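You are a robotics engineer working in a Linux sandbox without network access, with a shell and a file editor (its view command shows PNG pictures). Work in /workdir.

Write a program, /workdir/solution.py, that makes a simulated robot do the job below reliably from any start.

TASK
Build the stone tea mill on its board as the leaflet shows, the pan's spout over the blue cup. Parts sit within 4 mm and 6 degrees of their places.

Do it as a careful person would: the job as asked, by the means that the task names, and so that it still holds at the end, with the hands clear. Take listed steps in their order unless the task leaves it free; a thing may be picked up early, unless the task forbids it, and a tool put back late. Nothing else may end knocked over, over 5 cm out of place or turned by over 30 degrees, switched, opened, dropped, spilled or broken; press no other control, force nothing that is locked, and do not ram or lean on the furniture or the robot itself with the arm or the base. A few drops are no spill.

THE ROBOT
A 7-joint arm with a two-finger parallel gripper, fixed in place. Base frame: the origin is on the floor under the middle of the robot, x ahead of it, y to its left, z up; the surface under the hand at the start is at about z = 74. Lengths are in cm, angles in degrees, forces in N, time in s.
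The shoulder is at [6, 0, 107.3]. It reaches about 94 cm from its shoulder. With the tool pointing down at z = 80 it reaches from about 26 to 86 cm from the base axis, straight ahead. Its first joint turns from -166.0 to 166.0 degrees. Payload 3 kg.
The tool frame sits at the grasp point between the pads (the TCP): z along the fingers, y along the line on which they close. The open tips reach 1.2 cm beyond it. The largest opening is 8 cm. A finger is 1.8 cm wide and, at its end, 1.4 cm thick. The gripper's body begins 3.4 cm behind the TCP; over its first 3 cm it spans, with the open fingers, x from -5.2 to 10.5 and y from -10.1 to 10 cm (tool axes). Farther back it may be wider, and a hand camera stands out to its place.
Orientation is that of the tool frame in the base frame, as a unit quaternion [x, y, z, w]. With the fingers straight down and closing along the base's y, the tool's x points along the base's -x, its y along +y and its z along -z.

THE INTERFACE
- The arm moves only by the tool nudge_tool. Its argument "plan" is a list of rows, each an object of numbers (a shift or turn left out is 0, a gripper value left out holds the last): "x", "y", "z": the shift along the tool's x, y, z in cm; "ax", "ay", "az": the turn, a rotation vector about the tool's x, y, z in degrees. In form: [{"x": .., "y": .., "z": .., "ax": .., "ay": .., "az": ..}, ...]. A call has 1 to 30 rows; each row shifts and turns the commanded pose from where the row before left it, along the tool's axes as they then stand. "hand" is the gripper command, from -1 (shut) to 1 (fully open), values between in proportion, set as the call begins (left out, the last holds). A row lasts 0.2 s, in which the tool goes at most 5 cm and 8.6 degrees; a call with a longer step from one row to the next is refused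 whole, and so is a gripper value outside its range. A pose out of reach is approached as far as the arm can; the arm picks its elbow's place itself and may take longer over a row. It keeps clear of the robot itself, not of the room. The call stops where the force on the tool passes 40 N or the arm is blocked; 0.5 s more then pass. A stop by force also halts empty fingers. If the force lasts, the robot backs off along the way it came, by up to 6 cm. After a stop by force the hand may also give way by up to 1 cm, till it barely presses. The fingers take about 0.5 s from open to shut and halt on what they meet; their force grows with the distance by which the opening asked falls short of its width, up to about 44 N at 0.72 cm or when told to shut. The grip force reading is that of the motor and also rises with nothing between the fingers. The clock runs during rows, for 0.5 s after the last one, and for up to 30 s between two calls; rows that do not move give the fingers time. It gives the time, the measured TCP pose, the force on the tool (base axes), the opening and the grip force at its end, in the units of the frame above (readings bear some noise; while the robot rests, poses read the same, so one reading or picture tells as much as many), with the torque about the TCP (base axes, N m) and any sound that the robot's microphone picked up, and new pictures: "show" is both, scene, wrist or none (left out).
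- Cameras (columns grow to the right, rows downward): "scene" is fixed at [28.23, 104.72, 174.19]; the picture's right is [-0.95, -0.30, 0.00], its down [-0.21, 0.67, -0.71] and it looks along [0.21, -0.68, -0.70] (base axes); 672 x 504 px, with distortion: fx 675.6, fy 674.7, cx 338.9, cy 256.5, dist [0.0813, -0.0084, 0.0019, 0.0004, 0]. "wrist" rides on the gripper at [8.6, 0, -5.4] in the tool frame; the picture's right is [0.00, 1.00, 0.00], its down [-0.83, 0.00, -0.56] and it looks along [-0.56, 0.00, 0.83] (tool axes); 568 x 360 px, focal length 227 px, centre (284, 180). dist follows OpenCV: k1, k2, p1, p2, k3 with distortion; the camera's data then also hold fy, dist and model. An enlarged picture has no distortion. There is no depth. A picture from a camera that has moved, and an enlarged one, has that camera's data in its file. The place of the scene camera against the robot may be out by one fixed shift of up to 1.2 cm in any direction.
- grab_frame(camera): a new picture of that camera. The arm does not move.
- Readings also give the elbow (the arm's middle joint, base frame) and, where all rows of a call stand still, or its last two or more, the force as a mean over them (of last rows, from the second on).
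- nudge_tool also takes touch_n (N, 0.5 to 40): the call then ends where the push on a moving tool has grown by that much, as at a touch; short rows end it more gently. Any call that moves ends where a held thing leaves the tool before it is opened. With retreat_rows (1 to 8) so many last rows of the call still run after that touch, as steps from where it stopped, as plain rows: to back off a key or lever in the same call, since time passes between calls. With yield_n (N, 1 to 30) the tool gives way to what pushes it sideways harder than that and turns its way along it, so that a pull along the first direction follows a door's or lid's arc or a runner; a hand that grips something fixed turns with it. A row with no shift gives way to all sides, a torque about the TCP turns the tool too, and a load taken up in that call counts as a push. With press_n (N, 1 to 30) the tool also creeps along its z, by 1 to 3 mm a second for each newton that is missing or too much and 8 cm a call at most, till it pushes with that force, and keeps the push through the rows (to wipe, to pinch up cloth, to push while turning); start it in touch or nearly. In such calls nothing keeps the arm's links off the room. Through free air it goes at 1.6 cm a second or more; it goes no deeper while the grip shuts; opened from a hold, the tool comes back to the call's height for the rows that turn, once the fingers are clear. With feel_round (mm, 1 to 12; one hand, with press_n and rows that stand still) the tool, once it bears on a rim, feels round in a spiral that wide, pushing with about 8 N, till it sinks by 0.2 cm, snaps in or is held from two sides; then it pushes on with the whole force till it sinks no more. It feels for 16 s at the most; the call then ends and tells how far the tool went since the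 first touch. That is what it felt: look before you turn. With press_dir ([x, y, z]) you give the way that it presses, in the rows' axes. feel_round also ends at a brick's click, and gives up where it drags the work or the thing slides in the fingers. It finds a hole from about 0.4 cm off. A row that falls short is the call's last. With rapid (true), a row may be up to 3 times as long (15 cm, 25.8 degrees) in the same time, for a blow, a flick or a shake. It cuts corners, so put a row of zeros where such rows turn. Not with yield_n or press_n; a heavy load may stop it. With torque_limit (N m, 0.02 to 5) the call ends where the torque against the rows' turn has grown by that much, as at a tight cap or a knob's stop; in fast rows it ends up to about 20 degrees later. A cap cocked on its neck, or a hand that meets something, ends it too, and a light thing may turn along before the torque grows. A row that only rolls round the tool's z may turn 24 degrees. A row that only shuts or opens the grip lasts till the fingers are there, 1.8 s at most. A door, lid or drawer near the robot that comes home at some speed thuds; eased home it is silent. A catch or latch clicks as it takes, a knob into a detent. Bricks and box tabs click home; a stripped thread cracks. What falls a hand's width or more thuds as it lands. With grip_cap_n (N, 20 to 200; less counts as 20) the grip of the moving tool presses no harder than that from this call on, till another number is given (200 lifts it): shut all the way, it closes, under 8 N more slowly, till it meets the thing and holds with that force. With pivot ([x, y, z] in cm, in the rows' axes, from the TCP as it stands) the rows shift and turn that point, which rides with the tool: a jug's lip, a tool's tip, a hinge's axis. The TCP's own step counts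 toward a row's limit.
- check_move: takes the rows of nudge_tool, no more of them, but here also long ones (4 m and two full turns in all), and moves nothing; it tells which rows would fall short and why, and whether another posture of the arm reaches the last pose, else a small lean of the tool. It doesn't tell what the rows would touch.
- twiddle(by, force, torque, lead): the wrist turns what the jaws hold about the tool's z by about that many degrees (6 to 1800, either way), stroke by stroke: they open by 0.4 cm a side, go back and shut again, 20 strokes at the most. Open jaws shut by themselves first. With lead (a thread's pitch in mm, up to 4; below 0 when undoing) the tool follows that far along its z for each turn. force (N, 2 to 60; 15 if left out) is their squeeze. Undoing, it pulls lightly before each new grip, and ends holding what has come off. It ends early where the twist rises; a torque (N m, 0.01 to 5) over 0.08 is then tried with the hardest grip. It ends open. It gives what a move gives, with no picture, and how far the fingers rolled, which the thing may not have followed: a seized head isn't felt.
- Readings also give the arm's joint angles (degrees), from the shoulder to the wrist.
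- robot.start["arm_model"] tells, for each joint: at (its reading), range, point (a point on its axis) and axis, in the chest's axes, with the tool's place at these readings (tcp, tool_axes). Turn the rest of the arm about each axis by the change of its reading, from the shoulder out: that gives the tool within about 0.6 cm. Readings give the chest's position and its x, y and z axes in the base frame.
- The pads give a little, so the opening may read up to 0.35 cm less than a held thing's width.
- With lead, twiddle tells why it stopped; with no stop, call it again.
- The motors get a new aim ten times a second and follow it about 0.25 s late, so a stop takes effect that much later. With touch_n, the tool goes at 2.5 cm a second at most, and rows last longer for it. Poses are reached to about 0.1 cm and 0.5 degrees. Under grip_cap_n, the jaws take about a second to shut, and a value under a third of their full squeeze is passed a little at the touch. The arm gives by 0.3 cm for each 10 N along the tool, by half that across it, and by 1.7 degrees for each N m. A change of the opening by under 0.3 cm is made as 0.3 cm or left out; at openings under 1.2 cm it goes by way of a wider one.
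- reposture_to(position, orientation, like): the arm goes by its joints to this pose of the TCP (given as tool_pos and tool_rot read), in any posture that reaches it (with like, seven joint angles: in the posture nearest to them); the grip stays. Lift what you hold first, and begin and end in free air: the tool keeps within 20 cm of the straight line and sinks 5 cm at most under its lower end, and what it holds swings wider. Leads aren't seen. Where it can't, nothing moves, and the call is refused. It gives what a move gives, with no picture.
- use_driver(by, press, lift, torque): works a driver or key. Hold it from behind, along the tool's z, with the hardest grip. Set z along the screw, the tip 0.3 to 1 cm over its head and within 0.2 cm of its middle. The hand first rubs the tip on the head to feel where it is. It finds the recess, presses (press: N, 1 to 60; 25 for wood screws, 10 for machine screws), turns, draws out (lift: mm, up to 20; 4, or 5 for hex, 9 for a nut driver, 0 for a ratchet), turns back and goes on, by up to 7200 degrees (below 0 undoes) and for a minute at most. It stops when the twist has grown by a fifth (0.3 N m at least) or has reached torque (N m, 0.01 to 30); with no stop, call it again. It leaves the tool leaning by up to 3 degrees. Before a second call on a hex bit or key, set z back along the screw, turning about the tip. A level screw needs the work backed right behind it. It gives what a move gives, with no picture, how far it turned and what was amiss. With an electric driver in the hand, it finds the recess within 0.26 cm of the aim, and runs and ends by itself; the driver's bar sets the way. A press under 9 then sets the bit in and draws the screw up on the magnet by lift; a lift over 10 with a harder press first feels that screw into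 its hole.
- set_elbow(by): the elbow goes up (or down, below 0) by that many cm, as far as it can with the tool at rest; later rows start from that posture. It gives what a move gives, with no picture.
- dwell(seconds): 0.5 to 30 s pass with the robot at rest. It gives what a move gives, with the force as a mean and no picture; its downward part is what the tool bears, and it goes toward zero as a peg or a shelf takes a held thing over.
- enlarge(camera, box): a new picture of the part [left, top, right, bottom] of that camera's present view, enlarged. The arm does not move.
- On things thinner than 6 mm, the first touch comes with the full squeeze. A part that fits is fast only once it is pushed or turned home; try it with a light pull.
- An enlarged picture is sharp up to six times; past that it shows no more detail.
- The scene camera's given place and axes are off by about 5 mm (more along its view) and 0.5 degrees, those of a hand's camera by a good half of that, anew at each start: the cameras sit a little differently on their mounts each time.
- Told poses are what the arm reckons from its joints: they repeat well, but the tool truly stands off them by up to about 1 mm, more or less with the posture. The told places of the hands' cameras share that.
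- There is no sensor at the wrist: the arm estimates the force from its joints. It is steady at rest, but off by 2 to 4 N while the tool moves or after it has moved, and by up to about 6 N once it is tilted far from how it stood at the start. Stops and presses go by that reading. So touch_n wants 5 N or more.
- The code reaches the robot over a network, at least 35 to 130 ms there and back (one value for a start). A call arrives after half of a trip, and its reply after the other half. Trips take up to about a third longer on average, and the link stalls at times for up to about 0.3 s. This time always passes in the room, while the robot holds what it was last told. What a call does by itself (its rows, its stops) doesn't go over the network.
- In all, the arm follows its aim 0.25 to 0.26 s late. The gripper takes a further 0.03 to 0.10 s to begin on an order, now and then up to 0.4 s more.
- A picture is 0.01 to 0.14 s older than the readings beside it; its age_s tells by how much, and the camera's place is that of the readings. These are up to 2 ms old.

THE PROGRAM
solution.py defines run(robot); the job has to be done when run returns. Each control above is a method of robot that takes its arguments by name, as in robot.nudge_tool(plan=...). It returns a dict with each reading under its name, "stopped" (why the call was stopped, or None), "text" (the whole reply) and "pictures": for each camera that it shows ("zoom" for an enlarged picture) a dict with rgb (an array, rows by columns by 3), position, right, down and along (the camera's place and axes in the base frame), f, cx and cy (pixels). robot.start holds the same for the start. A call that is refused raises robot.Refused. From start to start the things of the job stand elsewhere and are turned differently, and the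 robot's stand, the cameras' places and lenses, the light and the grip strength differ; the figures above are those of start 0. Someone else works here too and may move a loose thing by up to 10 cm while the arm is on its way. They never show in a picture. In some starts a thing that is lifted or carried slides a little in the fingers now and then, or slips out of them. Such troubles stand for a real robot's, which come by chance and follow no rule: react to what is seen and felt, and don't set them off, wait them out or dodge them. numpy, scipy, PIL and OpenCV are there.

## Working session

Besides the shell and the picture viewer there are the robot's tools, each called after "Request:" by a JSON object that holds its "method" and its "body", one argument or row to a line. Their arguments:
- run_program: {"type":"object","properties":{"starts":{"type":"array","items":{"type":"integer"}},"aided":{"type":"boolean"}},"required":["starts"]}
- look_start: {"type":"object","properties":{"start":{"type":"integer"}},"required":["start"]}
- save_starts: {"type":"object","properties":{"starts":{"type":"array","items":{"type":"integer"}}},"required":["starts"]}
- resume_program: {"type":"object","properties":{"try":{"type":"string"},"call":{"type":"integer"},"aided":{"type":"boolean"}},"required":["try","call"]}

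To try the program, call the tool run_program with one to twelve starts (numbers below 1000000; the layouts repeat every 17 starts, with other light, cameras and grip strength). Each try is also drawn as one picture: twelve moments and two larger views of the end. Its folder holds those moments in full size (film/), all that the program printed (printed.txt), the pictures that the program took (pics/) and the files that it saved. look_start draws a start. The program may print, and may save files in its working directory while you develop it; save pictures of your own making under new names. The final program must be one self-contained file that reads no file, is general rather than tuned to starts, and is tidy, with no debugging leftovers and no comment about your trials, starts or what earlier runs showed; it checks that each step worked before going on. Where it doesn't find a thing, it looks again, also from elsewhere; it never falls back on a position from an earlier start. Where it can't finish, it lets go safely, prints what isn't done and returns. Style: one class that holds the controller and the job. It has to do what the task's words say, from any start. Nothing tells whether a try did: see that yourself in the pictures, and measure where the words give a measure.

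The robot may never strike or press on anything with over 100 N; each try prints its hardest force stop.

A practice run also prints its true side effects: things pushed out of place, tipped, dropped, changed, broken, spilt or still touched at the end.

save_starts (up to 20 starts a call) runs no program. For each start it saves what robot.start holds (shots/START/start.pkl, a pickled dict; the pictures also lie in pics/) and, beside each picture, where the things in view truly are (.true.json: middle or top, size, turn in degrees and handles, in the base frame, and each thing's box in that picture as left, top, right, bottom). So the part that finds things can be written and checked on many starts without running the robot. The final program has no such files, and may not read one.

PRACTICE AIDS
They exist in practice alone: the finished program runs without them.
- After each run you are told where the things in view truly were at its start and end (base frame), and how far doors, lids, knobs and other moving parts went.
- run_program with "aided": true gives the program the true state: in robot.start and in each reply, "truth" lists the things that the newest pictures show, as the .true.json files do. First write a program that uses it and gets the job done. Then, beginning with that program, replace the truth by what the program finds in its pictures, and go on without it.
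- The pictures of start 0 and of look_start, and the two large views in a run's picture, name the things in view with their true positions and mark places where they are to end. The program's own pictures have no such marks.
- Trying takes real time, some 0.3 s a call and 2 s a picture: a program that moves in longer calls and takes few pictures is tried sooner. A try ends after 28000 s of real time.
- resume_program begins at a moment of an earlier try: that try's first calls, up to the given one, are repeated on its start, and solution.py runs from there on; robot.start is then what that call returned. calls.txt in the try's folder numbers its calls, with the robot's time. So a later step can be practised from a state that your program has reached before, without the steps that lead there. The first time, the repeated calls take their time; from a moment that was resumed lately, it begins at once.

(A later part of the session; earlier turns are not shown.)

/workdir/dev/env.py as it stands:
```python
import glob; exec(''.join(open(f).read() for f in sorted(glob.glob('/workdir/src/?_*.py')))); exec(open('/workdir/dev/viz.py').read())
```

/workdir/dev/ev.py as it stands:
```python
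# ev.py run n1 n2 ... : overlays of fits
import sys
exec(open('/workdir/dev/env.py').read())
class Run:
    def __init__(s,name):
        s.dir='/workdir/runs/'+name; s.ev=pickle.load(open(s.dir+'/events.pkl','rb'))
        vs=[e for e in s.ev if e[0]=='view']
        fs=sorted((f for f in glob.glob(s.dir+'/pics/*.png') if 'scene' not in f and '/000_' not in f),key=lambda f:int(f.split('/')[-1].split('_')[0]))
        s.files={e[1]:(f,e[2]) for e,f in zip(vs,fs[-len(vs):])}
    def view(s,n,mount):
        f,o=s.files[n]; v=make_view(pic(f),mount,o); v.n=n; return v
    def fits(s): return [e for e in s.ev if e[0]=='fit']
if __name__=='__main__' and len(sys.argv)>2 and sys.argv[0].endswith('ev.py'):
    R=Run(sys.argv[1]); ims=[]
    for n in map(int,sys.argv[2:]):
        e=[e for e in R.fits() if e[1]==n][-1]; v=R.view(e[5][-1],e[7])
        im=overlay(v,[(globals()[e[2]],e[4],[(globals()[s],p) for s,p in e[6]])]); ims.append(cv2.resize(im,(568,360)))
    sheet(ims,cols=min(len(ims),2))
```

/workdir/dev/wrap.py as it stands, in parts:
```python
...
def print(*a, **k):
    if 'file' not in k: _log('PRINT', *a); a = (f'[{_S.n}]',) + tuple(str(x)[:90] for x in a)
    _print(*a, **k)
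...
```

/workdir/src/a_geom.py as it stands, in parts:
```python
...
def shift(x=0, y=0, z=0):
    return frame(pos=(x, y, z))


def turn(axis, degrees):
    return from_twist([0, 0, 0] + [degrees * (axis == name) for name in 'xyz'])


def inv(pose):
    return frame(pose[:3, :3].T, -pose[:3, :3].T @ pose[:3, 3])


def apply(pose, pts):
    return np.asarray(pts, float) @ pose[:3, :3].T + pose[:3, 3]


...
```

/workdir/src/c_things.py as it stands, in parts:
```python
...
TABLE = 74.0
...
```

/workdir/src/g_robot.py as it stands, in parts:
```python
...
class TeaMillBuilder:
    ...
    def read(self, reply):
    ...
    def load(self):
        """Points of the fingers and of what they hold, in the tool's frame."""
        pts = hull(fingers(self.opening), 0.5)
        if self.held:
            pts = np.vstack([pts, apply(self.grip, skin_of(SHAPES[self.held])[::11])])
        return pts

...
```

```bash
cd /workdir && cat src/c_things.py; cat dev/t16.py
```

```text
# ---------------------------------------------------------------- the things

TABLE = 74.0
# Tints, as warmth and greenness against the table's.
PALE, DARK, GREY, COPPER = (0, 0.1), (-0.02, -0.17), (-0.34, -0.01), (0.35, -0.17)
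BRASS, RED, BLUE, SHADED_BLUE = (0.45, 0.2), (0.46, -0.55), (-0.78, -0.04), (-0.4, -0.25)

CORNERS = [(4, 4), (-4, 4), (4, -4), (-4, -4)]     # of the legs, about the mill's axis
MILL_AT, CUP_AT, BRUSH_AT = (-5.75, 0), (5.05, 0), (9.95, 4.2)
LEGS_AT = [(MILL_AT[0] + x, y) for x, y in CORNERS]
RACK_HOLES = [(-10, 0.8), (-6, 0.8), (-2, 0.8), (2, 0.8), (6, 0.6), (10, 0.8)]
SOCKET_Z, SOCKET_DEPTH, CRANK_TIP = 2.1, 2.1, 5.22

BOARD = make_shape(
    [block((-12.25, 12.25), (-6.5, 6.5), (0, 2.4))],
    [rectangle(-12.24, 12.24, -6.49, 6.49, 2.35), rectangle(-12.25, 12.25, -6.5, 6.5, 0.03),
     ring(2.3, 2.4, CUP_AT)]
    + [ring(r, z, at) for at in LEGS_AT + [BRUSH_AT] for r, z in ((0.86, 2.4), (0.735, 2.28))],
    [lathe((0.735, 1), (0.735, 2.28), (0.86, 2.4), (0.86, 3), at=at) for at in LEGS_AT + [BRUSH_AT]]
    + [lathe((2.3, 0.9), (2.3, 3), at=CUP_AT)], tints=[DARK])
RACK = make_shape(
    [block((-12.2, 12.2), (-2.2, 2.2), (0, 2))],
    [rectangle(-12.2, 12.2, -2.17, 2.17, 1.95), rectangle(-12.2, 12.2, -2.2, 2.2, 0.03)]
    + [ring(r, 2, (x, 0)) for x, r in RACK_HOLES],
    [lathe((r, 0.6), (r, 3), at=(x, 0)) for x, r in RACK_HOLES], tints=[DARK])
LEAFLET = make_shape(
    [block((-21, 21), (-10, 10), (0, 26.5), slope=0.6)],
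    [loop((-21.1, -9.8, 0.45), (21.1, -9.8, 0.45), (21.1, 5.85, 26.5), (-21.1, 5.85, 26.5))],
    tints=[GREY])
LEG = make_shape(
    [lathe((0.56, 0), (0.7, 0.25), (0.7, 1.299), (1.155, 1.3), (1.155, 7.3), (0.7, 7.301),
           (0.7, 8.35), (0.56, 8.6))],
    [ring(1.155, 1.3), ring(1.155, 7.3), ring(0.7, 1.3), ring(0.7, 7.3),
     ring(0.56, 0), ring(0.56, 8.6)], tints=[PALE], flips=True)
SEAT = make_shape(
    [lathe((0.9, 1.4), (0.9, 3.3), (0.72, 3.6)), block((-5.6, 5.6), (-5.6, 5.6), (0, 1.4))],
    [rectangle(-5.59, 5.59, -5.59, 5.59, 1.35), rectangle(-5.6, 5.6, -5.6, 5.6, 0.03),
     ring(0.9, 1.4), ring(0.72, 3.6)]
    + [ring(r, z, at) for at in CORNERS for r, z in ((0.89, 1.4), (0.735, 1.24))],
    [lathe((0.735, -1), (0.735, 1.24), (0.89, 1.4), (0.89, 2), at=at) for at in CORNERS],
    tints=[DARK])
CUP = make_shape(
    [lathe((1.93, 0), (2.3, 2.4), (2.81, 4.95))],
    [ring(2.81, 4.95), ring(2.57, 4.95)],
    [lathe((1.7, 0.5), (2.57, 4.95), (2.57, 6))], tints=[GREY, BLUE, SHADED_BLUE])
PAN = make_shape(
    [lathe((6.76, 0), (6.76, 2.1)), block((0, 9.75), (-1.3, 1.3), (0, 2.1))],
    [ring(r, z, span=(12, 348)) for r, z in ((6.61, 0.38), (6.61, 2.1), (6.76, 2.1))]
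    + [line((6.8, side * y, z), (9.75, side * y, z)) for side in (-1, 1)
       for y, z in ((1.3, 0), (1.3, 2.1), (1.15, 0.38))]
    + [line((9.75, y, 0), (9.75, y, 2.1)) for y in (-1.3, 1.3)]
    + [line((9.75, -1.15, 0.38), (9.75, 1.15, 0.38)), ring(0.95, 0.36)],
    [lathe((6.61, 0.4), (6.61, 3)), lathe((0.95, -1), (0.95, 1)),
     block((0, 11), (-1.15, 1.15), (0.4, 3))], tints=[COPPER])
BED = make_shape(
    [lathe((4.5, 0.1), (4.5, 3.18), (1.34, 3.181), (1.34, 5.38), (1.11, 5.7))],
    [ring(4.5, 3.18), ring(1.34, 3.2), ring(1.11, 5.7)], tints=[GREY])
RUNNER = make_shape(
    [lathe((4.5, 0.15), (4.5, 3.98), (4.3, 4.2))],
    [ring(1.65, 4.2), ring(1.45, 4.0),
     loop(*[(4.46, y, SOCKET_Z + z) for y, z in ((-0.62, -0.62), (0.62, -0.62),
                                                 (0.62, 0.62), (-0.62, 0.62))])],
    [lathe((1.45, -1), (1.45, 4.0), (1.65, 4.2), (1.65, 5))], tints=[GREY])
CRANK = make_shape(
    [block((-1.28, 1.42), (-1.1, 1.1), (0, 1.2)), block((0, CRANK_TIP), (-0.6, 0.6), (0, 1.2))],
    [ring(0.51, 0.12), ring(0.51, 1.08)]
    + [line((x0, side * y0, z), (x1, side * y1, z)) for z in (0.02, 1.17) for side in (-1, 1)
       for x0, y0, x1, y1 in ((-1.28, 0, -1.28, 1.1), (-1.28, 1.09, 1.42, 1.09),
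                              (1.42, 0.6, 4.95, 0.6), (CRANK_TIP, 0, CRANK_TIP, 0.45))],
    [lathe((0.62, -1), (0.62, 0), (0.51, 0.12), (0.51, 1.08), (0.62, 1.2), (0.62, 2))],
    tints=[PALE], flips=True)
HANDLE = make_shape(
    [lathe((0.35, 0), (0.44, 0.15), (0.44, 1.199), (0.79, 1.2), (0.935, 4.0), (0.845, 5.18),
           (0.505, 5.6))],
    [ring(0.79, 1.2), ring(0.505, 5.6)], tints=[RED])
HOPPER = make_shape(
    [lathe((1.22, 0), (1.38, 0.2), (1.38, 1.199), (2.0, 1.2), (2.8, 2.42), (2.8, 3.57))],
    [ring(2.8, 3.57), ring(2.56, 3.57), ring(2.55, 2.52), ring(1.08, 1.37)],
    [lathe((1.08, -1), (1.08, 1.37), (2.55, 2.52), (2.56, 4))], tints=[PALE])
BRUSH = make_shape(
    [lathe((0.55, 0), (0.65, 0.2), (0.65, 5.97), (0.72, 5.971), (0.72, 7.2), (1.21, 9.6),
           (0.92, 10.3))],
    [ring(0.72, 5.97), ring(0.72, 7.2), ring(0.92, 10.3)], tints=[PALE, DARK, BRASS])


def make_hold(at, width, gap, play=0.3, leans=(), spins=range(0, 360, 10), line='y', fits=True):
    """A way to take a part.

    at, spins:   the grasp point in it, and how that may be turned about its axis
    line:        its axis along which the fingers close
    width, gap:  the opening of the fingers on it and round it
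    play:        how much higher the fingers may take it, to keep off what it lies on
    leans:       the turns about the fingers' line at which it may be let go, to rest or tip on
    fits:        whether it can be mounted from this hold
    """
    axes = {'x': turn('z', 90), 'y': shift(), 'z': turn('y', 90) @ turn('z', 90)}[line]
    return Record(at=at, width=width, gap=gap, play=play, leans=(0, *leans), spins=spins,
                  line=line, axes=axes, fits=fits, load=hull(fingers(gap), 0.5))


def make_part(shape, needs, home, entry, holds, faces=0, way=(0, 0, -1), past=0.3, squeeze=200):
    """How a part goes onto the mill.

    needs, home: what has to be there, and its pose in the frame of the first of those
    faces:       how many turns of it look alike (0: all)
    way, entry:  the direction in which it goes in, and how deep
    past:        how far beyond its home it is pushed, unless it is felt to be there
    squeeze:     the most that the fingers may press it
    """
    return Record(shape=shape, needs=needs, on=needs[0], home=home, entry=entry, holds=holds,
                  faces=faces, way=np.array(way), past=past, squeeze=squeeze)


LEGS = ['leg 1', 'leg 2', 'leg 3', 'leg 4']
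IN_SOCKET = shift(4.5 - SOCKET_DEPTH + CRANK_TIP, 0, SOCKET_Z - 0.6) @ turn('z', 180)
PARTS = {           # in the leaflet's order
    **{name: make_part(LEG, ['board'], shift(*at, 1.1), 1.3,
                       [make_hold((0, 0, z), 2.3, 4.2, 0.7, [90]) for z in (6.3, 2.3, 4.3)]
                       + [make_hold((1.9, 0, 4.3), 6, 7.6, 0.1, line='z', fits=False)])
       for name, at in zip(LEGS, LEGS_AT)},
    'seat': make_part(SEAT, ['board', *LEGS], shift(*MILL_AT, 8.4), 1.3,
                      [make_hold((0, 0, 3), 1.8, 3.6)], faces=4),
    'cup': make_part(CUP, ['board'], shift(*CUP_AT, 0.9), 1.5,
                     [make_hold((0, 0, z), width, 7.2, 0.3, [80, 110, 180])
                      for z, width in ((4.3, 5.6), (2, 4.8))], squeeze=25),
    'pan': make_part(PAN, ['seat', 'cup'], shift(z=1.4), 2.2,
                     [make_hold((0, 6.68, 2.05), 0.3, 1.8, spins=range(-50, 240, 10))], faces=1),
    'bed stone': make_part(BED, ['pan'], shift(z=0.4), 1.8, [make_hold((0, 0, 4.75), 2.7, 4.6)]),
    'runner stone': make_part(RUNNER, ['bed stone'], shift(z=3.2) @ turn('z', -90), 2.5,
                              [make_hold((0, 2.8, 3.9), 3.35, 4.3)], faces=1),
    'crank arm': make_part(CRANK, ['runner stone'], IN_SOCKET, SOCKET_DEPTH,
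                           [make_hold((0, 0, 1.5), 2.2, 3.6, spins=[0]),
                            make_hold((3.2, 0, 0.6), 1.2, 3, 1.15, [], [0], fits=False),
                            make_hold((1.97, 0, 0.6), 6.5, 8, 1.15, [30, 90], [0], 'x', False)],
                           faces=1, way=(1, 0, 0), past=0),
    'crank handle': make_part(HANDLE, ['crank arm'], shift(), 1.2,
                              [make_hold((0, 0, 3.8), 1.85, 3.4, 0.85, [87]),
                               make_hold((0.6, 0, 2.8), 5.6, 7.2, 0.3, line='z', fits=False)]),
    'hopper': make_part(HOPPER, ['runner stone'], shift(z=3), 1.2,
                        [make_hold((0, 0, 3.1), 5.6, 7.2, 1.1, [57, 110, 180])], squeeze=25),
    'brush': make_part(BRUSH, ['board'], shift(*BRUSH_AT, 0.9), 1.5,
                       [make_hold((0, 0, z), width, gap, 0.8, [87])
                        for z, width, gap in ((7.3, 1.6, 3.8), (4.8, 1.3, 3.2), (2.6, 1.3, 2.6))]),
}
SHAPES = {'board': BOARD, 'leaflet': LEAFLET, 'rack': RACK,
          **{name: part.shape for name, part in PARTS.items()}}
COVERS = {**dict.fromkeys(LEGS, 'seat'), 'seat': 'pan', 'pan': 'bed stone',
          'bed stone': 'runner stone'}


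def alike(part):
    """The turns that leave a part as it was."""
    return [turn('z', yaw) @ flip for flip in [shift(), *part.shape.flips]
            for yaw in range(0, 360, 360 // (part.faces or 24))]


def misfit(part, pose, home):
    """How far a part is out of its seat, off to the side of it, leaning and turned."""
    off = inv(home) @ pose
    depth = off[:3, 3] @ part.way
    return np.array([-depth, np.linalg.norm(off[:3, 3] - depth * part.way), lean_of(off),
                     wrap(yaw_of(off) * part.faces) / max(part.faces, 1)])


def sits(part, pose, home, leeway=1, turned=True):
    """Whether a part is at home, as far as a measurement with some leeway can tell."""
    out, aside, lean, yaw = misfit(part, pose, home)
    return (-0.7 < out < 0.33 * leeway and aside < 0.55 * leeway and abs(yaw * turned) < 5
            and lean < (2.5 if part.shape is LEG else 4.5) * leeway)


def resting(shape, pose):
    """A pose raised or lowered till the shape touches the table."""
    return shift(z=TABLE - apply(pose, skin_of(shape))[:, 2].min()) @ pose


exec(open('/workdir/dev/ev.py').read().split("if __name__")[0])
import os
np.set_printoptions(precision=2,suppress=True,linewidth=200)
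for d in sorted(glob.glob('/workdir/runs/%s_*'%sys.argv[1])):
    if not os.path.exists(d+'/log.txt') or 'mill is built' not in open(d+'/log.txt').read(): continue
    ev=pickle.load(open(d+'/events.pkl','rb')); F=[e for e in ev if e[0]=='fit']; T={}
    for e in F[-40:]:
        for t in e[-1]: T[t['name']]=t
    if 'mill board' not in T: continue
    B=shift(*T['mill board']['centre'][:2],TABLE)@turn('z',T['mill board']['yaw'])
    W={'runner stone': (-5.75, 0, 15.5), 'crank arm': (-5.75, -5.65, 15.4), 'crank handle': (-5.75, -7.62, 17.6), 'hopper': (-5.75, 0, 18.2)}
    print(d[-11:],*[(apply(inv(B),T[n]['centre'])-w)[:2] for n,w in W.items() if n in T],*[int(wrap(T[n]['yaw']-T['mill board']['yaw']+90*(n!='copper pan'))) for n in ('copper pan','runner stone','crank arm')])
```

```bash
cd /workdir && cat dev/wrap.py; cat dev/ev.py | head -40; sed -n 395,545p runs/031_start43/log.txt | cut -c1-170
```

```text
# ======== development wrapper
import pickle, os, time as _time, traceback
np.set_printoptions(precision=2, suppress=True, linewidth=200)
_EV = []; _OUT = open('log.txt', 'w'); _S = Record(n=0, truth=[], b=None, depth=0, t=0, quiet=0, seen={})
DROP = {}
_NAMES = {id(v): k for k, v in globals().items() if isinstance(v, Record) and hasattr(v, 'solid')}
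_TRUE = {'mill leg':'LEG','powder cup':'CUP','mill seat':'SEAT','copper pan':'PAN','bed stone':'BED','runner stone':'RUNNER','crank arm':'CRANK','crank handle':'HANDLE','hopper':'HOPPER','mill brush':'BRUSH','peg rack':'RACK','mill board':'BOARD','leaflet':'LEAFLET'}
def _log(*a): print(f'{_S.n:3d}', ' ' * _S.depth, *a, file=_OUT, flush=True)
_print = print
def print(*a, **k):
    if 'file' not in k: _log('PRINT', *a); a = (f'[{_S.n}]',) + tuple(str(x)[:90] for x in a)
    _print(*a, **k)
class _Proxy:
    def __init__(s, r): s._r = r; s.start = r.start; s.Refused = r.Refused; _S.truth = r.start.get('truth') or []
    def __getattr__(s, name):
        f = getattr(s._r, name)
        def g(**kw):
            _S.n += 1
            r = f(**kw)
            if r.get('truth'):
                _S.truth = r['truth']
                for t in r['truth']: _S.seen[t['name'], tuple(np.round(np.array(t['centre']) / 3)) if t['name'] == 'mill leg' else 0] = (_S.n, t)
            _S.t = r.get('time', _S.t); _S.j = r.get('joint angles', getattr(_S, 'j', None))
            if name == 'check_move' and 'would fall short' in r: _log('check_move', str(r['would fall short'])[:100])
            if name == 'nudge_tool' and (r['stopped'] or len(kw) > 1):
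                _log('nudge', len(kw['plan']), {k: np.round(v, 2).tolist() for k, v in kw.items() if k != 'plan'}, 'pos', np.array(r['tool_pos']), 'F', np.array(r['wrist_force']), 'w', r['grip_width'], r['finger_force'], str(r['stopped'] or '')[:60])
            for k in r:
                if 'sound' in k or 'heard' in k: _log('SOUND', r[k])
            return r
        return g
_make_view = make_view
def make_view(p, m, o):
    v = _make_view(p, m, o); v.n = _S.n; _EV.append(('view', _S.n, o)); return v
def _against_truth(shape, pose):
    n = _NAMES[id(shape)]; mid = apply(pose, shape.middle)
    T = [t for t in _S.truth if _TRUE.get(t['name']) == n]
    if not T: return ''
    t = min(T, key=lambda t: np.linalg.norm(mid - t['centre']))
    ye = '' if shape.round and n != 'RUNNER' else ' yaw %.1f' % wrap(yaw_of(pose) - t['yaw'] - 180 * (n == 'CRANK'))
    return f"| vs truth {mid - t['centre']}{ye} tilt {t['tilt']}"
_fit = fit; _search = search
def fit(shape, pose, views, slack, others=(), axes=None, **k):
    f = _fit(shape, pose, views, slack, others, axes, **k)
    if not _S.quiet:
        ax = frame(pos=apply(pose, shape.middle)) if axes is None else axes
        d = to_twist(inv(ax) @ f.pose @ inv(pose) @ ax)
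        _log('fit' if k.get('reach') != 0.2 else 'fit0', _NAMES[id(shape)], 'q %.2f n %d' % (f.quality, f.count), 'moved %.2f/%.1f lean %.1f' % (np.linalg.norm(d[:3]), np.linalg.norm(d[3:]), lean_of(f.pose)), _against_truth(shape, f.pose))
        _EV.append(('fit', _S.n, _NAMES[id(shape)], pose, f.pose, [v.n for v in views], [(_NAMES[id(s)], p) for s, p in others], _S.b.mount, slack, axes, _S.truth))
    return f
def search(shape, *a, **k):
    t = _time.time(); _S.quiet += 1; fs = _search(shape, *a, **k); _S.quiet -= 1; f = fs[0] if fs else None
    _log('search', _NAMES[id(shape)], *(['none'] if f is None else ['q %.2f merit %.2f' % (f.quality, f.merit), apply(f.pose, shape.middle), 'yaw %.0f lean %.0f' % (yaw_of(f.pose), lean_of(f.pose)), _against_truth(shape, f.pose)]), '%.0fs' % (_time.time() - t))
    return fs
def _traced(name):
    f = getattr(TeaMillBuilder, name)
    def g(s, *a, **k):
        _log(name, *[x for x in a if isinstance(x, (str, bool)) or getattr(x, 'shape', 0) == (3,)], 't=%.0f' % _S.t); _S.depth += 1
        if name in ('work_on', 'check'): pickle.dump({k: v for k, v in vars(s).items() if k not in ('robot', 'survey')}, open(f'state_{_S.n:04d}.pkl', 'wb'))
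        if name == 'find_tumbled': _EV.append(('tumbled', _S.n, a[0], [v.n for v in a[1]], a[2], dict(s.poses), s.colour, s.mount, _S.truth))
        try: return f(s, *a, **k)
        finally:
            if name == 'withdraw': _log('joints', _S.j)
            if name == 'review': _log('mounted', len(s.mounted), 'lost', list(s.lost))
            if name == 'grasp' and s.held: _log('hold', s.hold.at, 'polar', to_polar(s.tool).round(0), 'j1 %.0f' % _S.j[0])
            _S.depth -= 1
    setattr(TeaMillBuilder, name, g)
for _n in 'survey seek rake make_room clear_away find_socket work_on grasp insert set_down check review find_tumbled withdraw'.split():
    if hasattr(TeaMillBuilder, _n): _traced(_n)
_follow = TeaMillBuilder.follow
def _dropping(s, poses, **o):
    if s.held and len(poses) > 14 and not o and _S.rng.random() < DROP.get(s.held, 0):
        DROP[s.held] = 0; k = int(_S.rng.integers(0, len(poses) - 2))
        rows = rows_along([s.tool] + poses); _log('INJECT drop', s.held, 'row', k, 'of', len(rows))
        for first in range(0, k, 30): s.read(s.robot.nudge_tool(plan=rows[first:min(k, first + 30)]))
        s.robot.nudge_tool(plan=rows[k:k + 2], hand=min(1, (s.opening + 1.2) / 4 - 1))
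        r = dict(s.robot.nudge_tool(plan=[{'x': 0}])); r['stopped'] = 'the held thing left the tool'
        _log('bottom at %.1f' % (apply(s.poses[s.held], skin_of(SHAPES[s.held]))[:, 2].min() - TABLE), 'inland %.1f' % s.inland(s.middle(s.held)))
        s.read(r)
    return _follow(s, poses, **o)
TeaMillBuilder.follow = _dropping
_askew = TeaMillBuilder.askew
def _logged(s):
    a = _askew(s); _log('askew %.1f' % a); return a
TeaMillBuilder.askew = _logged
def _verdict():
    T = [t for n, t in _S.seen.values() if n > _S.n - 25]; B = [t for t in T if t['name'] == 'mill board']
    if not B: return
    B = shift(*B[0]['centre'][:2], TABLE) @ turn('z', B[0]['yaw']); out = []
    W = {'powder cup': (5.05, 0, 3.4), 'mill seat': (-5.75, 0, 10.2), 'copper pan': (-4.25, 0, 10.85), 'bed stone': (-5.75, 0, 13.05), 'runner stone': (-5.75, 0, 15.5), 'crank arm': (-5.75, -5.65, 15.4), 'crank handle': (-5.75, -7.62, 17.6), 'hopper': (-5.75, 0, 18.2), 'mill brush': (9.95, 4.2, 6.05)}
    for t in T:
        p = apply(inv(B), t['centre'])
        if t['name'] == 'mill leg': e = min(np.linalg.norm(p - (*a, 5.4)) for a in LEGS_AT)
        elif t['name'] in W: e = np.linalg.norm(p - W[t['name']])
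        else: continue
        y = wrap(t['yaw'] - yaw_of(B) + 90 * (t['name'] != 'copper pan')) if t['name'] in ('copper pan', 'runner stone', 'crank arm') else 0
        out.append((t['name'].split()[-1 if 'mill' in t['name'] or 'crank' in t['name'] else 0], round(e, 2), round(y), t['tilt']))
    _log('VERDICT', len(out), 'max %.2f' % max(o[1] for o in out), [f'{n} {e} y{y} t{t}' for n, e, y, t in out if e > 0.25 or abs(y) > 2 or t > 2])
def run(robot):
    t0 = _time.time(); _S.rng = np.random.default_rng(int(abs(np.sum(robot.start['tool_pos'])) * 1000))
    b = _S.b = TeaMillBuilder(_Proxy(robot))
    try:
        if RESUME:
            f = min(('/workdir/' + f.replace('/workdir/', '') for f in RESUME.split(',')), key=lambda f: apart(pickle.load(open(f, 'rb'))['tool'], b.tool)[0])
            _S.n = int(f[-8:-4]); vars(b).update(pickle.load(open(f, 'rb'))); b.read(robot.start)
            b.survey = lambda: None
        b.build(); _verdict()
    except BaseException:
        _log(traceback.format_exc()); _print('CRASH', traceback.format_exc()[-300:])
    finally:
        pickle.dump(_EV, open('events.pkl', 'wb')); _log('real %.0f s' % (_time.time() - t0), 'mount', to_twist(inv(MOUNT) @ b.mount))
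# ev.py run n1 n2 ... : overlays of fits
import sys
exec(open('/workdir/dev/env.py').read())
class Run:
    def __init__(s,name):
        s.dir='/workdir/runs/'+name; s.ev=pickle.load(open(s.dir+'/events.pkl','rb'))
        vs=[e for e in s.ev if e[0]=='view']
        fs=sorted((f for f in glob.glob(s.dir+'/pics/*.png') if 'scene' not in f and '/000_' not in f),key=lambda f:int(f.split('/')[-1].split('_')[0]))
        s.files={e[1]:(f,e[2]) for e,f in zip(vs,fs[-len(vs):])}
    def view(s,n,mount):
        f,o=s.files[n]; v=make_view(pic(f),mount,o); v.n=n; return v
    def fits(s): return [e for e in s.ev if e[0]=='fit']
if __name__=='__main__' and len(sys.argv)>2 and sys.argv[0].endswith('ev.py'):
    R=Run(sys.argv[1]); ims=[]
    for n in map(int,sys.argv[2:]):
        e=[e for e in R.fits() if e[1]==n][-1]; v=R.view(e[5][-1],e[7])
        im=overlay(v,[(globals()[e[2]],e[4],[(globals()[s],p) for s,p in e[6]])]); ims.append(cv2.resize(im,(568,360)))
    sheet(ims,cols=min(len(ims),2))
474    nudge 5 {'touch_n': 8} pos [ 65.93 -12.46  77.18] F [ 0.5 -1.6  1.1] w 7.16 0.1 
475    fit0 HOPPER q 0.69 n 320 moved 0.06/0.0 lean 0.0 | vs truth [-0.12  0.1   0.01] tilt 0
475    fit HOPPER q 0.69 n 320 moved 0.06/0.0 lean 0.0 | vs truth [-0.12  0.1   0.01] tilt 0
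476    nudge 1 {'hand': -1.0, 'grip_cap_n': 25} pos [ 65.94 -12.47  77.18] F [ 1.  -1.4  0.9] w 5.52 22.0 
476    hold (0, 0, 3.1) polar [-12.  61.  77.  30.  -0.   0.] j1 8
478   fit HOPPER q 0.69 n 321 moved 0.05/0.2 lean 0.2 | vs truth [-0.15  0.09 -0.03] tilt 0
478   insert hopper t=583
481    fit HOPPER q 0.64 n 317 moved 0.01/0.3 lean 0.5 | vs truth [-0.14  0.   -0.04] tilt 0
482    fit0 RUNNER q 0.62 n 158 moved 0.31/0.4 lean 0.0 | vs truth [-0.07 -0.05  0.09] yaw -0.6 tilt 0
482    fit RUNNER q 0.62 n 159 moved 0.31/0.3 lean 0.0 | vs truth [-0.07 -0.05  0.09] yaw -0.5 tilt 0
485    fit HOPPER q 0.63 n 318 moved 0.00/0.1 lean 0.1 | vs truth [-0.06 -0.03  0.03] tilt 0
486    nudge 4 {'touch_n': 6} pos [42.52 25.   95.07] F [-0.8  0.4 -0.1] w 5.52 21.8 
487    nudge 8 {'touch_n': 6} pos [42.51 25.09 93.58] F [-0.6 -0.9  0.5] w 5.52 22.3 stopped in row 8: the force on the tool changed by as much a
488   nudge 1 {'hand': 0.8, 'grip_cap_n': 200} pos [42.51 25.09 93.58] F [-0.6 -1.1 -0.3] w 7.22 0.0 
490   fit0 HOPPER q 0.82 n 321 moved 0.03/0.2 lean 0.2 | vs truth [-0.16  0.01 -0.03] tilt 0
490   fit HOPPER q 0.82 n 321 moved 0.03/0.2 lean 0.2 | vs truth [-0.16  0.01 -0.03] tilt 0
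490  work_on brush t=598
490   grasp brush False t=598
492    nudge 1 {'hand': -0.05, 'grip_cap_n': 200} pos [42.53 25.05 97.42] F [-1.2 -0.6 -2. ] w 3.82 0.1 
495    fit0 BRUSH q 0.59 n 180 moved 0.13/0.0 lean 0.1 | vs truth [-0.21  0.04  0.08] tilt 0
495    fit BRUSH q 0.59 n 180 moved 0.13/0.0 lean 0.1 | vs truth [-0.21  0.04  0.08] tilt 0
496    nudge 4 {'touch_n': 8} pos [ 35.91 -18.91  86.98] F [-1.4 -0.5 -0.2] w 3.82 0.1 
497    nudge 11 {'touch_n': 8} pos [ 35.91 -18.9   81.85] F [-0.3 -0.7  1. ] w 3.82 0.2 
498    fit0 BRUSH q 0.69 n 129 moved 0.03/0.0 lean 0.1 | vs truth [-0.18  0.06  0.08] tilt 0
498    fit BRUSH q 0.69 n 129 moved 0.03/0.0 lean 0.1 | vs truth [-0.18  0.06  0.08] tilt 0
499    nudge 1 {'hand': -1.0, 'grip_cap_n': 200} pos [ 35.91 -18.92  81.85] F [-0.5 -0.9  0.9] w 1.61 37.8 
499    hold (0, 0, 7.3) polar [-32.  35.  82.  39.   0.  -0.] j1 8
501   fit BRUSH q 0.73 n 143 moved 0.06/0.1 lean 0.2 | vs truth [-0.12  0.02  0.01] tilt 0
501   insert brush t=612
504    fit BRUSH q 0.79 n 142 moved 0.05/0.3 lean 0.1 | vs truth [-0.15 -0.04  0.02] tilt 0
505    fit0 BOARD q 0.57 n 289 moved 0.06/0.1 lean 0.0 | vs truth [-0.14  0.05 -0.01] yaw 0.3 tilt 0
505    fit BOARD q 0.57 n 288 moved 0.06/0.1 lean 0.0 | vs truth [-0.14  0.05 -0.01] yaw 0.3 tilt 0
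508    fit BRUSH q 0.63 n 143 moved 0.11/0.4 lean 0.4 | vs truth [-0.12  0.03 -0.01] tilt 1
509    nudge 4 {'touch_n': 6} pos [46.68  9.16 83.97] F [-0.9 -0.9  0.9] w 1.6 38.3 
510    nudge 9 {'touch_n': 6} pos [46.7   9.25 82.12] F [-1.  -1.3 -0.1] w 1.58 37.9 stopped in row 9: the force on the tool changed by as much a
511   nudge 1 {'hand': -0.05, 'grip_cap_n': 200} pos [46.67  9.28 82.1 ] F [-1.4 -1.3  0.6] w 3.79 0.1 
513   fit0 BRUSH q 0.61 n 178 moved 0.17/0.4 lean 0.2 | vs truth [-0.15 -0.06  0.11] tilt 0
513   fit BRUSH q 0.61 n 178 moved 0.17/0.4 lean 0.2 | vs truth [-0.15 -0.06  0.11] tilt 0
513  check t=626
513   review [42.34 22.25 74.  ] t=626
533    fit0 BOARD q 0.42 n 1278 moved 0.12/0.3 lean 0.0 | vs truth [-0.05  0.04  0.09] yaw 0.1 tilt 0
533    fit BOARD q 0.42 n 1278 moved 0.12/0.3 lean 0.0 | vs truth [-0.05  0.04  0.08] yaw 0.1 tilt 0
533    fit0 LEAFLET q 0.82 n 412 moved 0.19/0.1 lean 0.0 | vs truth [-0.16  0.1   0.1 ] yaw 0.0 tilt 0
533    fit LEAFLET q 0.82 n 412 moved 0.19/0.1 lean 0.0 | vs truth [-0.16  0.1   0.1 ] yaw 0.0 tilt 0
533    fit0 BRUSH q 0.57 n 1429 moved 0.12/0.3 lean 0.3 | vs truth [-0.07  0.    0.1 ] tilt 0
533    fit BRUSH q 0.57 n 1429 moved 0.12/0.4 lean 0.3 | vs truth [-0.07  0.    0.1 ] tilt 0
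533    fit0 HOPPER q 0.65 n 3146 moved 0.10/0.2 lean 0.2 | vs truth [-0.13  0.07 -0.01] tilt 0
533    fit HOPPER q 0.65 n 3147 moved 0.10/0.2 lean 0.2 | vs truth [-0.13  0.07 -0.01] tilt 0
533    fit0 HANDLE q 0.58 n 786 moved 0.05/0.6 lean 2.4 | vs truth [-0.11  0.05  0.06] tilt 3
533    fit HANDLE q 0.57 n 788 moved 0.05/0.7 lean 2.3 | vs truth [-0.11  0.05  0.06] tilt 3
533    fit0 CRANK q 0.48 n 618 moved 0.10/1.2 lean 3.5 | vs truth [-0.12  0.06 -0.  ] yaw 0.2 tilt 3
533    fit CRANK q 0.48 n 618 moved 0.11/1.3 lean 3.6 | vs truth [-0.13  0.06 -0.  ] yaw 0.1 tilt 3
533    fit0 RUNNER q 0.56 n 966 moved 0.15/1.2 lean 0.5 | vs truth [-0.06  0.01  0.04] yaw 0.3 tilt 0
533    fit RUNNER q 0.56 n 966 moved 0.15/1.3 lean 0.5 | vs truth [-0.06  0.01  0.04] yaw 0.4 tilt 0
533    fit0 PAN q 0.49 n 2379 moved 0.17/0.8 lean 0.0 | vs truth [-0.12  0.01 -0.12] yaw -0.3 tilt 0
533    fit PAN q 0.49 n 2304 moved 0.19/0.8 lean 0.0 | vs truth [-0.11  0.   -0.13] yaw -0.3 tilt 0
533    fit0 CUP q 0.54 n 1505 moved 0.09/1.9 lean 1.8 | vs truth [-0.1   0.08  0.08] tilt 0
533    fit CUP q 0.54 n 1505 moved 0.10/3.5 lean 1.8 | vs truth [-0.1   0.07  0.09] tilt 0
533    mounted 13 lost []
533   askew -0.6
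533  PRINT The tea mill is built.
533  set_down t=643
533  withdraw t=643
535   joints [57.1, -17.2, -28.8, 135.3, -9.7, 59.9, 7.3]
535  VERDICT 13 max 0.43 ['arm 0.27 y0 t3', 'handle 0.43 y0 t3', 'leg 0.05 y0 t180']
535  real 895 s mount [ 0.06 -0.02  0.33 -0.28 -0.23  0.  ]
```

```bash
cd /workdir && cat > dev/t22.py <<'E'
# timeline of true and estimated positions of the upper stack in the board frame
exec(open('/workdir/dev/ev.py').read().split("if __name__")[0])
import os
np.set_printoptions(precision=2,suppress=True,linewidth=200,floatmode='fixed',sign=' ')
W={'mill seat':(-5.75,0,0),'copper pan':(-4.25,0,0),'bed stone':(-5.75,0,0),'runner stone': (-5.75, 0, 15.5), 'crank arm': (-5.75, -5.65, 15.4), 'crank handle': (-5.75, -7.62, 17.6), 'hopper': (-5.75, 0, 18.2)}
for d in sorted(glob.glob('/workdir/runs/%s*'%sys.argv[1])):
    if not os.path.exists(d+'/events.pkl'): continue
    ev=pickle.load(open(d+'/events.pkl','rb')); F=[e for e in ev if e[0]=='fit']; T={}; last=None
    print(d[-11:], 'seat, pan, bed, runner, crank, handle, hopper')
    for e in F:
        for t in e[-1]: T[t['name']]=t
        if 'mill board' not in T: continue
        B=shift(*T['mill board']['centre'][:2],TABLE)@turn('z',T['mill board']['yaw'])
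        row=[]
        for n,w in W.items():
            p=(apply(inv(B),T[n]['centre'])-w)[:2] if n in T else np.array([9,9])
            row.append(str(p) if np.abs(p).max()<1 else ' '*13)
        s=' '.join(row)
        if s!=last and s[28:].strip(): print(e[1],e[2].ljust(7),s)
        last=s
E
python dev/t22.py 031_start4[1347]; sed -n '/work_on crank arm/,/work_on crank handle/p' runs/031_start43/log.txt | cut -c1-190
```

```text
031_start41 seat, pan, bed, runner, crank, handle, hopper
257 BED     [ 0.02  0.07] [ 0.01  0.14] [ 0.02  0.21]                                                        
261 BED     [ 0.02  0.07] [ 0.01  0.14] [ 0.02  0.07]                                                        
266 BED     [ 0.02  0.07] [ 0.01  0.14] [ 0.02  0.21]                                                        
287 RUNNER  [ 0.02  0.07] [ 0.01  0.14] [ 0.02  0.21] [ 0.02  0.21]                                          
292 RUNNER  [ 0.02  0.07] [ 0.01  0.14] [ 0.02  0.21] [-0.05  0.14]                                          
316 CRANK   [ 0.02  0.07] [ 0.01  0.14] [ 0.02  0.21] [-0.05  0.28] [-0.12  0.21]                            
331 HANDLE  [ 0.02  0.07] [ 0.01  0.14] [ 0.02  0.21] [-0.05  0.28] [-0.12  0.21] [ 0.02  0.05]              
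332 CRANK   [ 0.02  0.07] [ 0.01  0.14] [ 0.02  0.21] [-0.05  0.28] [-0.12  0.21] [-0.05 -0.02]              
335 HANDLE  [ 0.02  0.07] [ 0.01  0.14] [ 0.02  0.21] [-0.05  0.28] [-0.12  0.21] [-0.12  0.20]              
340 HANDLE  [ 0.02  0.07] [ 0.01  0.14] [ 0.02  0.21] [-0.05  0.28] [-0.12  0.21] [-0.26  0.20]              
354 HOPPER  [ 0.02  0.07] [ 0.01  0.14] [ 0.02  0.21] [-0.05  0.28] [-0.12  0.21] [-0.26  0.20] [ 0.02  0.35]
363 HOPPER  [ 0.02  0.07] [ 0.01  0.14] [ 0.02  0.21] [-0.05  0.28] [-0.12  0.21] [-0.26  0.20] [-0.05  0.28]
422 HANDLE  [ 0.02  0.07] [ 0.01  0.14] [ 0.02  0.21] [-0.05  0.28] [-0.05  0.28] [ 0.02  0.20] [-0.05  0.28]
031_start43 seat, pan, bed, runner, crank, handle, hopper
351 BED     [ 0.05  0.00] [-0.05  0.00] [ 0.05  0.10]                                                        
355 BED     [ 0.05  0.00] [-0.05  0.00] [ 0.05 -0.10]                                                        
360 BED     [ 0.05  0.00] [-0.05  0.00] [-0.05 -0.10]                                                        
391 RUNNER  [ 0.05  0.00] [-0.05  0.00] [-0.05 -0.10] [-0.05 -0.10]                                          
396 RUNNER  [ 0.05  0.00] [-0.05  0.00] [-0.05 -0.10] [-0.15 -0.20]                                          
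444 CRANK   [ 0.05  0.00] [-0.05  0.00] [-0.05 -0.10] [-0.15  0.00] [-0.05 -0.25]                            
458 HANDLE  [ 0.05  0.00] [-0.05  0.00] [-0.05 -0.10] [-0.15  0.00] [-0.05 -0.25] [ 0.05 -0.58]              
462 HANDLE  [ 0.05  0.00] [-0.05  0.00] [-0.05 -0.10] [-0.15  0.00] [-0.05 -0.25] [ 0.05 -0.48]              
467 HANDLE  [ 0.05  0.00] [-0.05  0.00] [-0.05 -0.10] [-0.15  0.00] [-0.05 -0.25] [-0.05 -0.38]              
481 HOPPER  [ 0.05  0.00] [-0.05  0.00] [-0.05 -0.10] [-0.15  0.00] [-0.05 -0.25] [-0.05 -0.38] [-0.05 -0.30]
485 HOPPER  [ 0.05  0.00] [-0.05  0.00] [-0.05 -0.10] [-0.15  0.00] [-0.05 -0.25] [-0.05 -0.38] [-0.15  0.00]
490 HOPPER  [ 0.05  0.00] [-0.05  0.00] [-0.05 -0.10] [-0.15  0.00] [-0.05 -0.25] [-0.05 -0.38] [-0.15  0.10]
031_start44 seat, pan, bed, runner, crank, handle, hopper
255 BED     [ 0.02  0.07] [ 0.01  0.14] [ 0.16 -0.07]                                                        
259 BED     [ 0.02  0.07] [ 0.01  0.14] [ 0.02  0.21]                                                        
264 BED     [ 0.02  0.07] [ 0.01  0.14] [ 0.09  0.14]                                                        
288 RUNNER  [ 0.02  0.07] [ 0.01  0.14] [ 0.09  0.14] [ 0.09  0.14]                                          
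293 RUNNER  [ 0.02  0.07] [ 0.01  0.14] [ 0.09  0.14] [ 0.16  0.21]                                          
317 CRANK   [ 0.02  0.07] [ 0.01  0.14] [ 0.09  0.14] [ 0.16  0.21] [ 0.16  0.21]                            
331 HANDLE  [ 0.02  0.07] [ 0.01  0.14] [ 0.09  0.14] [ 0.16  0.21] [ 0.16  0.21] [ 0.02  0.05]              
332 CRANK   [ 0.02  0.07] [ 0.01  0.14] [ 0.09  0.14] [ 0.16  0.21] [ 0.16  0.21] [ 0.09  0.12]              
335 HANDLE  [ 0.02  0.07] [ 0.01  0.14] [ 0.09  0.14] [ 0.16  0.21] [ 0.16  0.21] [ 0.23  0.12]              
340 HANDLE  [ 0.02  0.07] [ 0.01  0.14] [ 0.09  0.14] [ 0.16  0.21] [ 0.16  0.21] [ 0.02  0.20]              
359 HOPPER  [ 0.02  0.07] [ 0.01  0.14] [ 0.09  0.14] [ 0.16  0.21] [ 0.16  0.21] [ 0.02  0.20] [ 0.23  0.28]
031_start47 seat, pan, bed, runner, crank, handle, hopper
255 BED     [ 0.02  0.07] [ 0.08  0.07] [ 0.09  0.14]                                                        
259 BED     [ 0.02  0.07] [ 0.08  0.07] [ 0.16  0.07]                                                        
264 BED     [ 0.02  0.07] [ 0.08  0.07] [ 0.09  0.00]                                                        
286 RUNNER  [ 0.02  0.07] [ 0.08  0.07] [ 0.09  0.00] [ 0.02  0.07]                                          
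291 RUNNER  [ 0.02  0.07] [ 0.08  0.07] [ 0.09  0.00] [ 0.09  0.14]                                          
315 CRANK   [ 0.02  0.07] [ 0.08  0.07] [ 0.09  0.00] [ 0.02  0.21] [-0.12  0.06]                            
329 HANDLE  [ 0.02  0.07] [ 0.08  0.07] [ 0.09  0.00] [ 0.02  0.21] [-0.12  0.06] [-0.05 -0.02]              
333 HANDLE  [ 0.02  0.07] [ 0.08  0.07] [ 0.09  0.00] [ 0.02  0.21] [-0.12  0.06] [-0.19 -0.02]              
338 HANDLE  [ 0.02  0.07] [ 0.08  0.07] [ 0.09  0.00] [ 0.02  0.21] [-0.19  0.13] [-0.19  0.12]              
357 HOPPER  [ 0.02  0.07] [ 0.08  0.07] [ 0.09  0.00] [ 0.02  0.21] [-0.19  0.13] [-0.19  0.12] [ 0.02  0.21]
362 HOPPER  [ 0.02  0.07] [ 0.08  0.07] [ 0.09  0.00] [ 0.02  0.21] [-0.19  0.13] [-0.19  0.12] [ 0.09  0.14]
396  work_on crank arm t=479
396   grasp crank arm False t=479
398    nudge 1 {'hand': -0.25, 'grip_cap_n': 200} pos [44.13 27.19 95.1 ] F [ 0.2 -0.6 -0.8] w 2.98 0.1 
401    fit0 CRANK q 0.93 n 101 moved 0.03/0.0 lean 0.0 | vs truth [-0.07  0.12  0.01] yaw -0.2 tilt 0
401    fit CRANK q 0.93 n 101 moved 0.03/0.0 lean 0.0 | vs truth [-0.07  0.12  0.01] yaw -0.2 tilt 0
402    nudge 3 {'touch_n': 8} pos [56.92 27.46 77.22] F [ 0.5 -0.2  1.5] w 2.98 0.0 
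403    nudge 4 {'touch_n': 8} pos [56.88 27.39 75.46] F [-0.5  0.4  2.4] w 2.98 0.1 
404    fit0 CRANK q 0.84 n 97 moved 0.07/0.0 lean 0.0 | vs truth [-0.04  0.06  0.02] yaw -0.2 tilt 0
404    fit CRANK q 0.84 n 97 moved 0.07/0.0 lean 0.0 | vs truth [-0.04  0.06  0.02] yaw -0.2 tilt 0
405    nudge 1 {'hand': -1.0, 'grip_cap_n': 200} pos [56.88 27.39 75.47] F [-0.8  0.2  2.2] w 1.1 38.2 
405    hold (3.2, 0, 0.6) polar [ 28.  58.  75. 139.   0. -10.] j1 25
407   fit CRANK q 0.79 n 56 moved 0.08/0.2 lean 0.1 | vs truth [-0.06 -0.02  0.1 ] yaw 0.6 tilt 0
407   set_down t=489
410    fit CRANK q 0.84 n 50 moved 0.08/3.1 lean 3.0 | vs truth [-0.15  0.14  0.08] yaw 0.4 tilt 3
411    nudge 10 {'touch_n': 6} pos [53.02 44.6  75.53] F [0.4 1.1 0.6] w 1.1 37.4 stopped in row 10: the force on the tool changed by as much 
412    nudge 1 {'hand': -0.25, 'grip_cap_n': 200} pos [53.02 44.59 75.53] F [0.7 1.1 0. ] w 3.01 0.0 
414    fit0 CRANK q 0.93 n 101 moved 0.08/0.1 lean 0.1 | vs truth [-0.14  0.03 -0.01] yaw -0.1 tilt 0
414    fit CRANK q 0.93 n 101 moved 0.08/0.1 lean 0.1 | vs truth [-0.14  0.03 -0.01] yaw -0.1 tilt 0
414  work_on crank arm t=502
414   find_socket t=502
417    fit0 RUNNER q 0.63 n 209 moved 0.06/1.1 lean 0.0 | vs truth [-0.08 -0.04  0.07] yaw 0.3 tilt 0
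417    fit RUNNER q 0.63 n 209 moved 0.07/1.1 lean 0.0 | vs truth [-0.09 -0.04  0.07] yaw 0.3 tilt 0
417    fit0 RUNNER q 0.65 n 209 moved 0.04/0.1 lean 0.0 | vs truth [-0.11 -0.05  0.1 ] yaw 0.4 tilt 0
417    fit RUNNER q 0.65 n 209 moved 0.04/0.1 lean 0.0 | vs truth [-0.11 -0.05  0.1 ] yaw 0.4 tilt 0
417   grasp crank arm False t=506
417    withdraw t=506
420     joints [34.6, -14.9, -0.1, 135.3, -0.1, 59.5, -0.2]
422    nudge 1 {'hand': -0.1, 'grip_cap_n': 200} pos [ 43.93  26.02 107.01] F [ 0.6 -0.6  0.3] w 3.61 0.0 
425    fit0 CRANK q 0.87 n 111 moved 0.08/0.0 lean 0.0 | vs truth [-0.08 -0.03 -0.  ] yaw -0.1 tilt 0
425    fit CRANK q 0.87 n 111 moved 0.08/0.0 lean 0.0 | vs truth [-0.08 -0.03 -0.  ] yaw -0.1 tilt 0
426    nudge 3 {'touch_n': 8} pos [55.71 42.95 77.26] F [ 0.5 -1.   0.1] w 3.61 0.0 
427    nudge 4 {'touch_n': 8} pos [55.81 42.97 75.41] F [-0.6 -1.6 -0.4] w 3.61 0.1 
428    fit0 CRANK q 0.80 n 103 moved 0.07/0.0 lean 0.0 | vs truth [-0.14  0.01  0.01] yaw -0.1 tilt 0
428    fit CRANK q 0.80 n 103 moved 0.07/0.0 lean 0.0 | vs truth [-0.14  0.01  0.01] yaw -0.1 tilt 0
429    nudge 1 {'hand': -1.0, 'grip_cap_n': 200} pos [55.81 42.96 75.41] F [-0.6 -1.7 -0.4] w 2.16 38.1 
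429    hold (0, 0, 1.5) polar [ 41.  66.  75. 109.   0.   0.] j1 32
431   fit CRANK q 0.77 n 103 moved 0.03/0.3 lean 0.0 | vs truth [-0.13  0.03  0.06] yaw 0.7 tilt 0
431   insert crank arm t=523
434    fit CRANK q 0.77 n 103 moved 0.09/0.1 lean 0.4 | vs truth [ 0.03  0.02 -0.05] yaw 0.4 tilt 0
435    fit0 RUNNER q 0.69 n 220 moved 0.08/0.3 lean 0.0 | vs truth [-0.18 -0.03  0.09] yaw 0.0 tilt 0
435    fit RUNNER q 0.69 n 220 moved 0.08/0.3 lean 0.0 | vs truth [-0.18 -0.03  0.09] yaw 0.0 tilt 0
438    fit CRANK q 0.78 n 103 moved 0.15/0.1 lean 0.2 | vs truth [-0.09  0.02  0.02] yaw -0.2 tilt 0
439    nudge 4 {'touch_n': 6} pos [32.17 24.81 90.28] F [-1.4 -0.4  0.3] w 2.16 38.2 
440    nudge 10 {'touch_n': 6} pos [34.53 24.86 90.26] F [-0.6  0.4 -3.5] w 2.16 38.3 
440   askew 0.5
441   nudge 1 {'touch_n': 12} pos [34.54 24.98 90.23] F [ 0.5  0.3 -4.2] w 2.16 38.1 
442   nudge 1 {'hand': -0.1, 'grip_cap_n': 200} pos [34.54 24.98 90.36] F [ 0.2 -0.1 -0.4] w 3.56 0.0 
444   fit0 CRANK q 0.81 n 87 moved 0.11/2.0 lean 1.9 | vs truth [-0.21  0.02  0.09] yaw -0.2 tilt 3
444   fit CRANK q 0.81 n 87 moved 0.11/2.0 lean 1.9 | vs truth [-0.21  0.02  0.09] yaw -0.2 tilt 3
444  work_on crank handle t=540
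```

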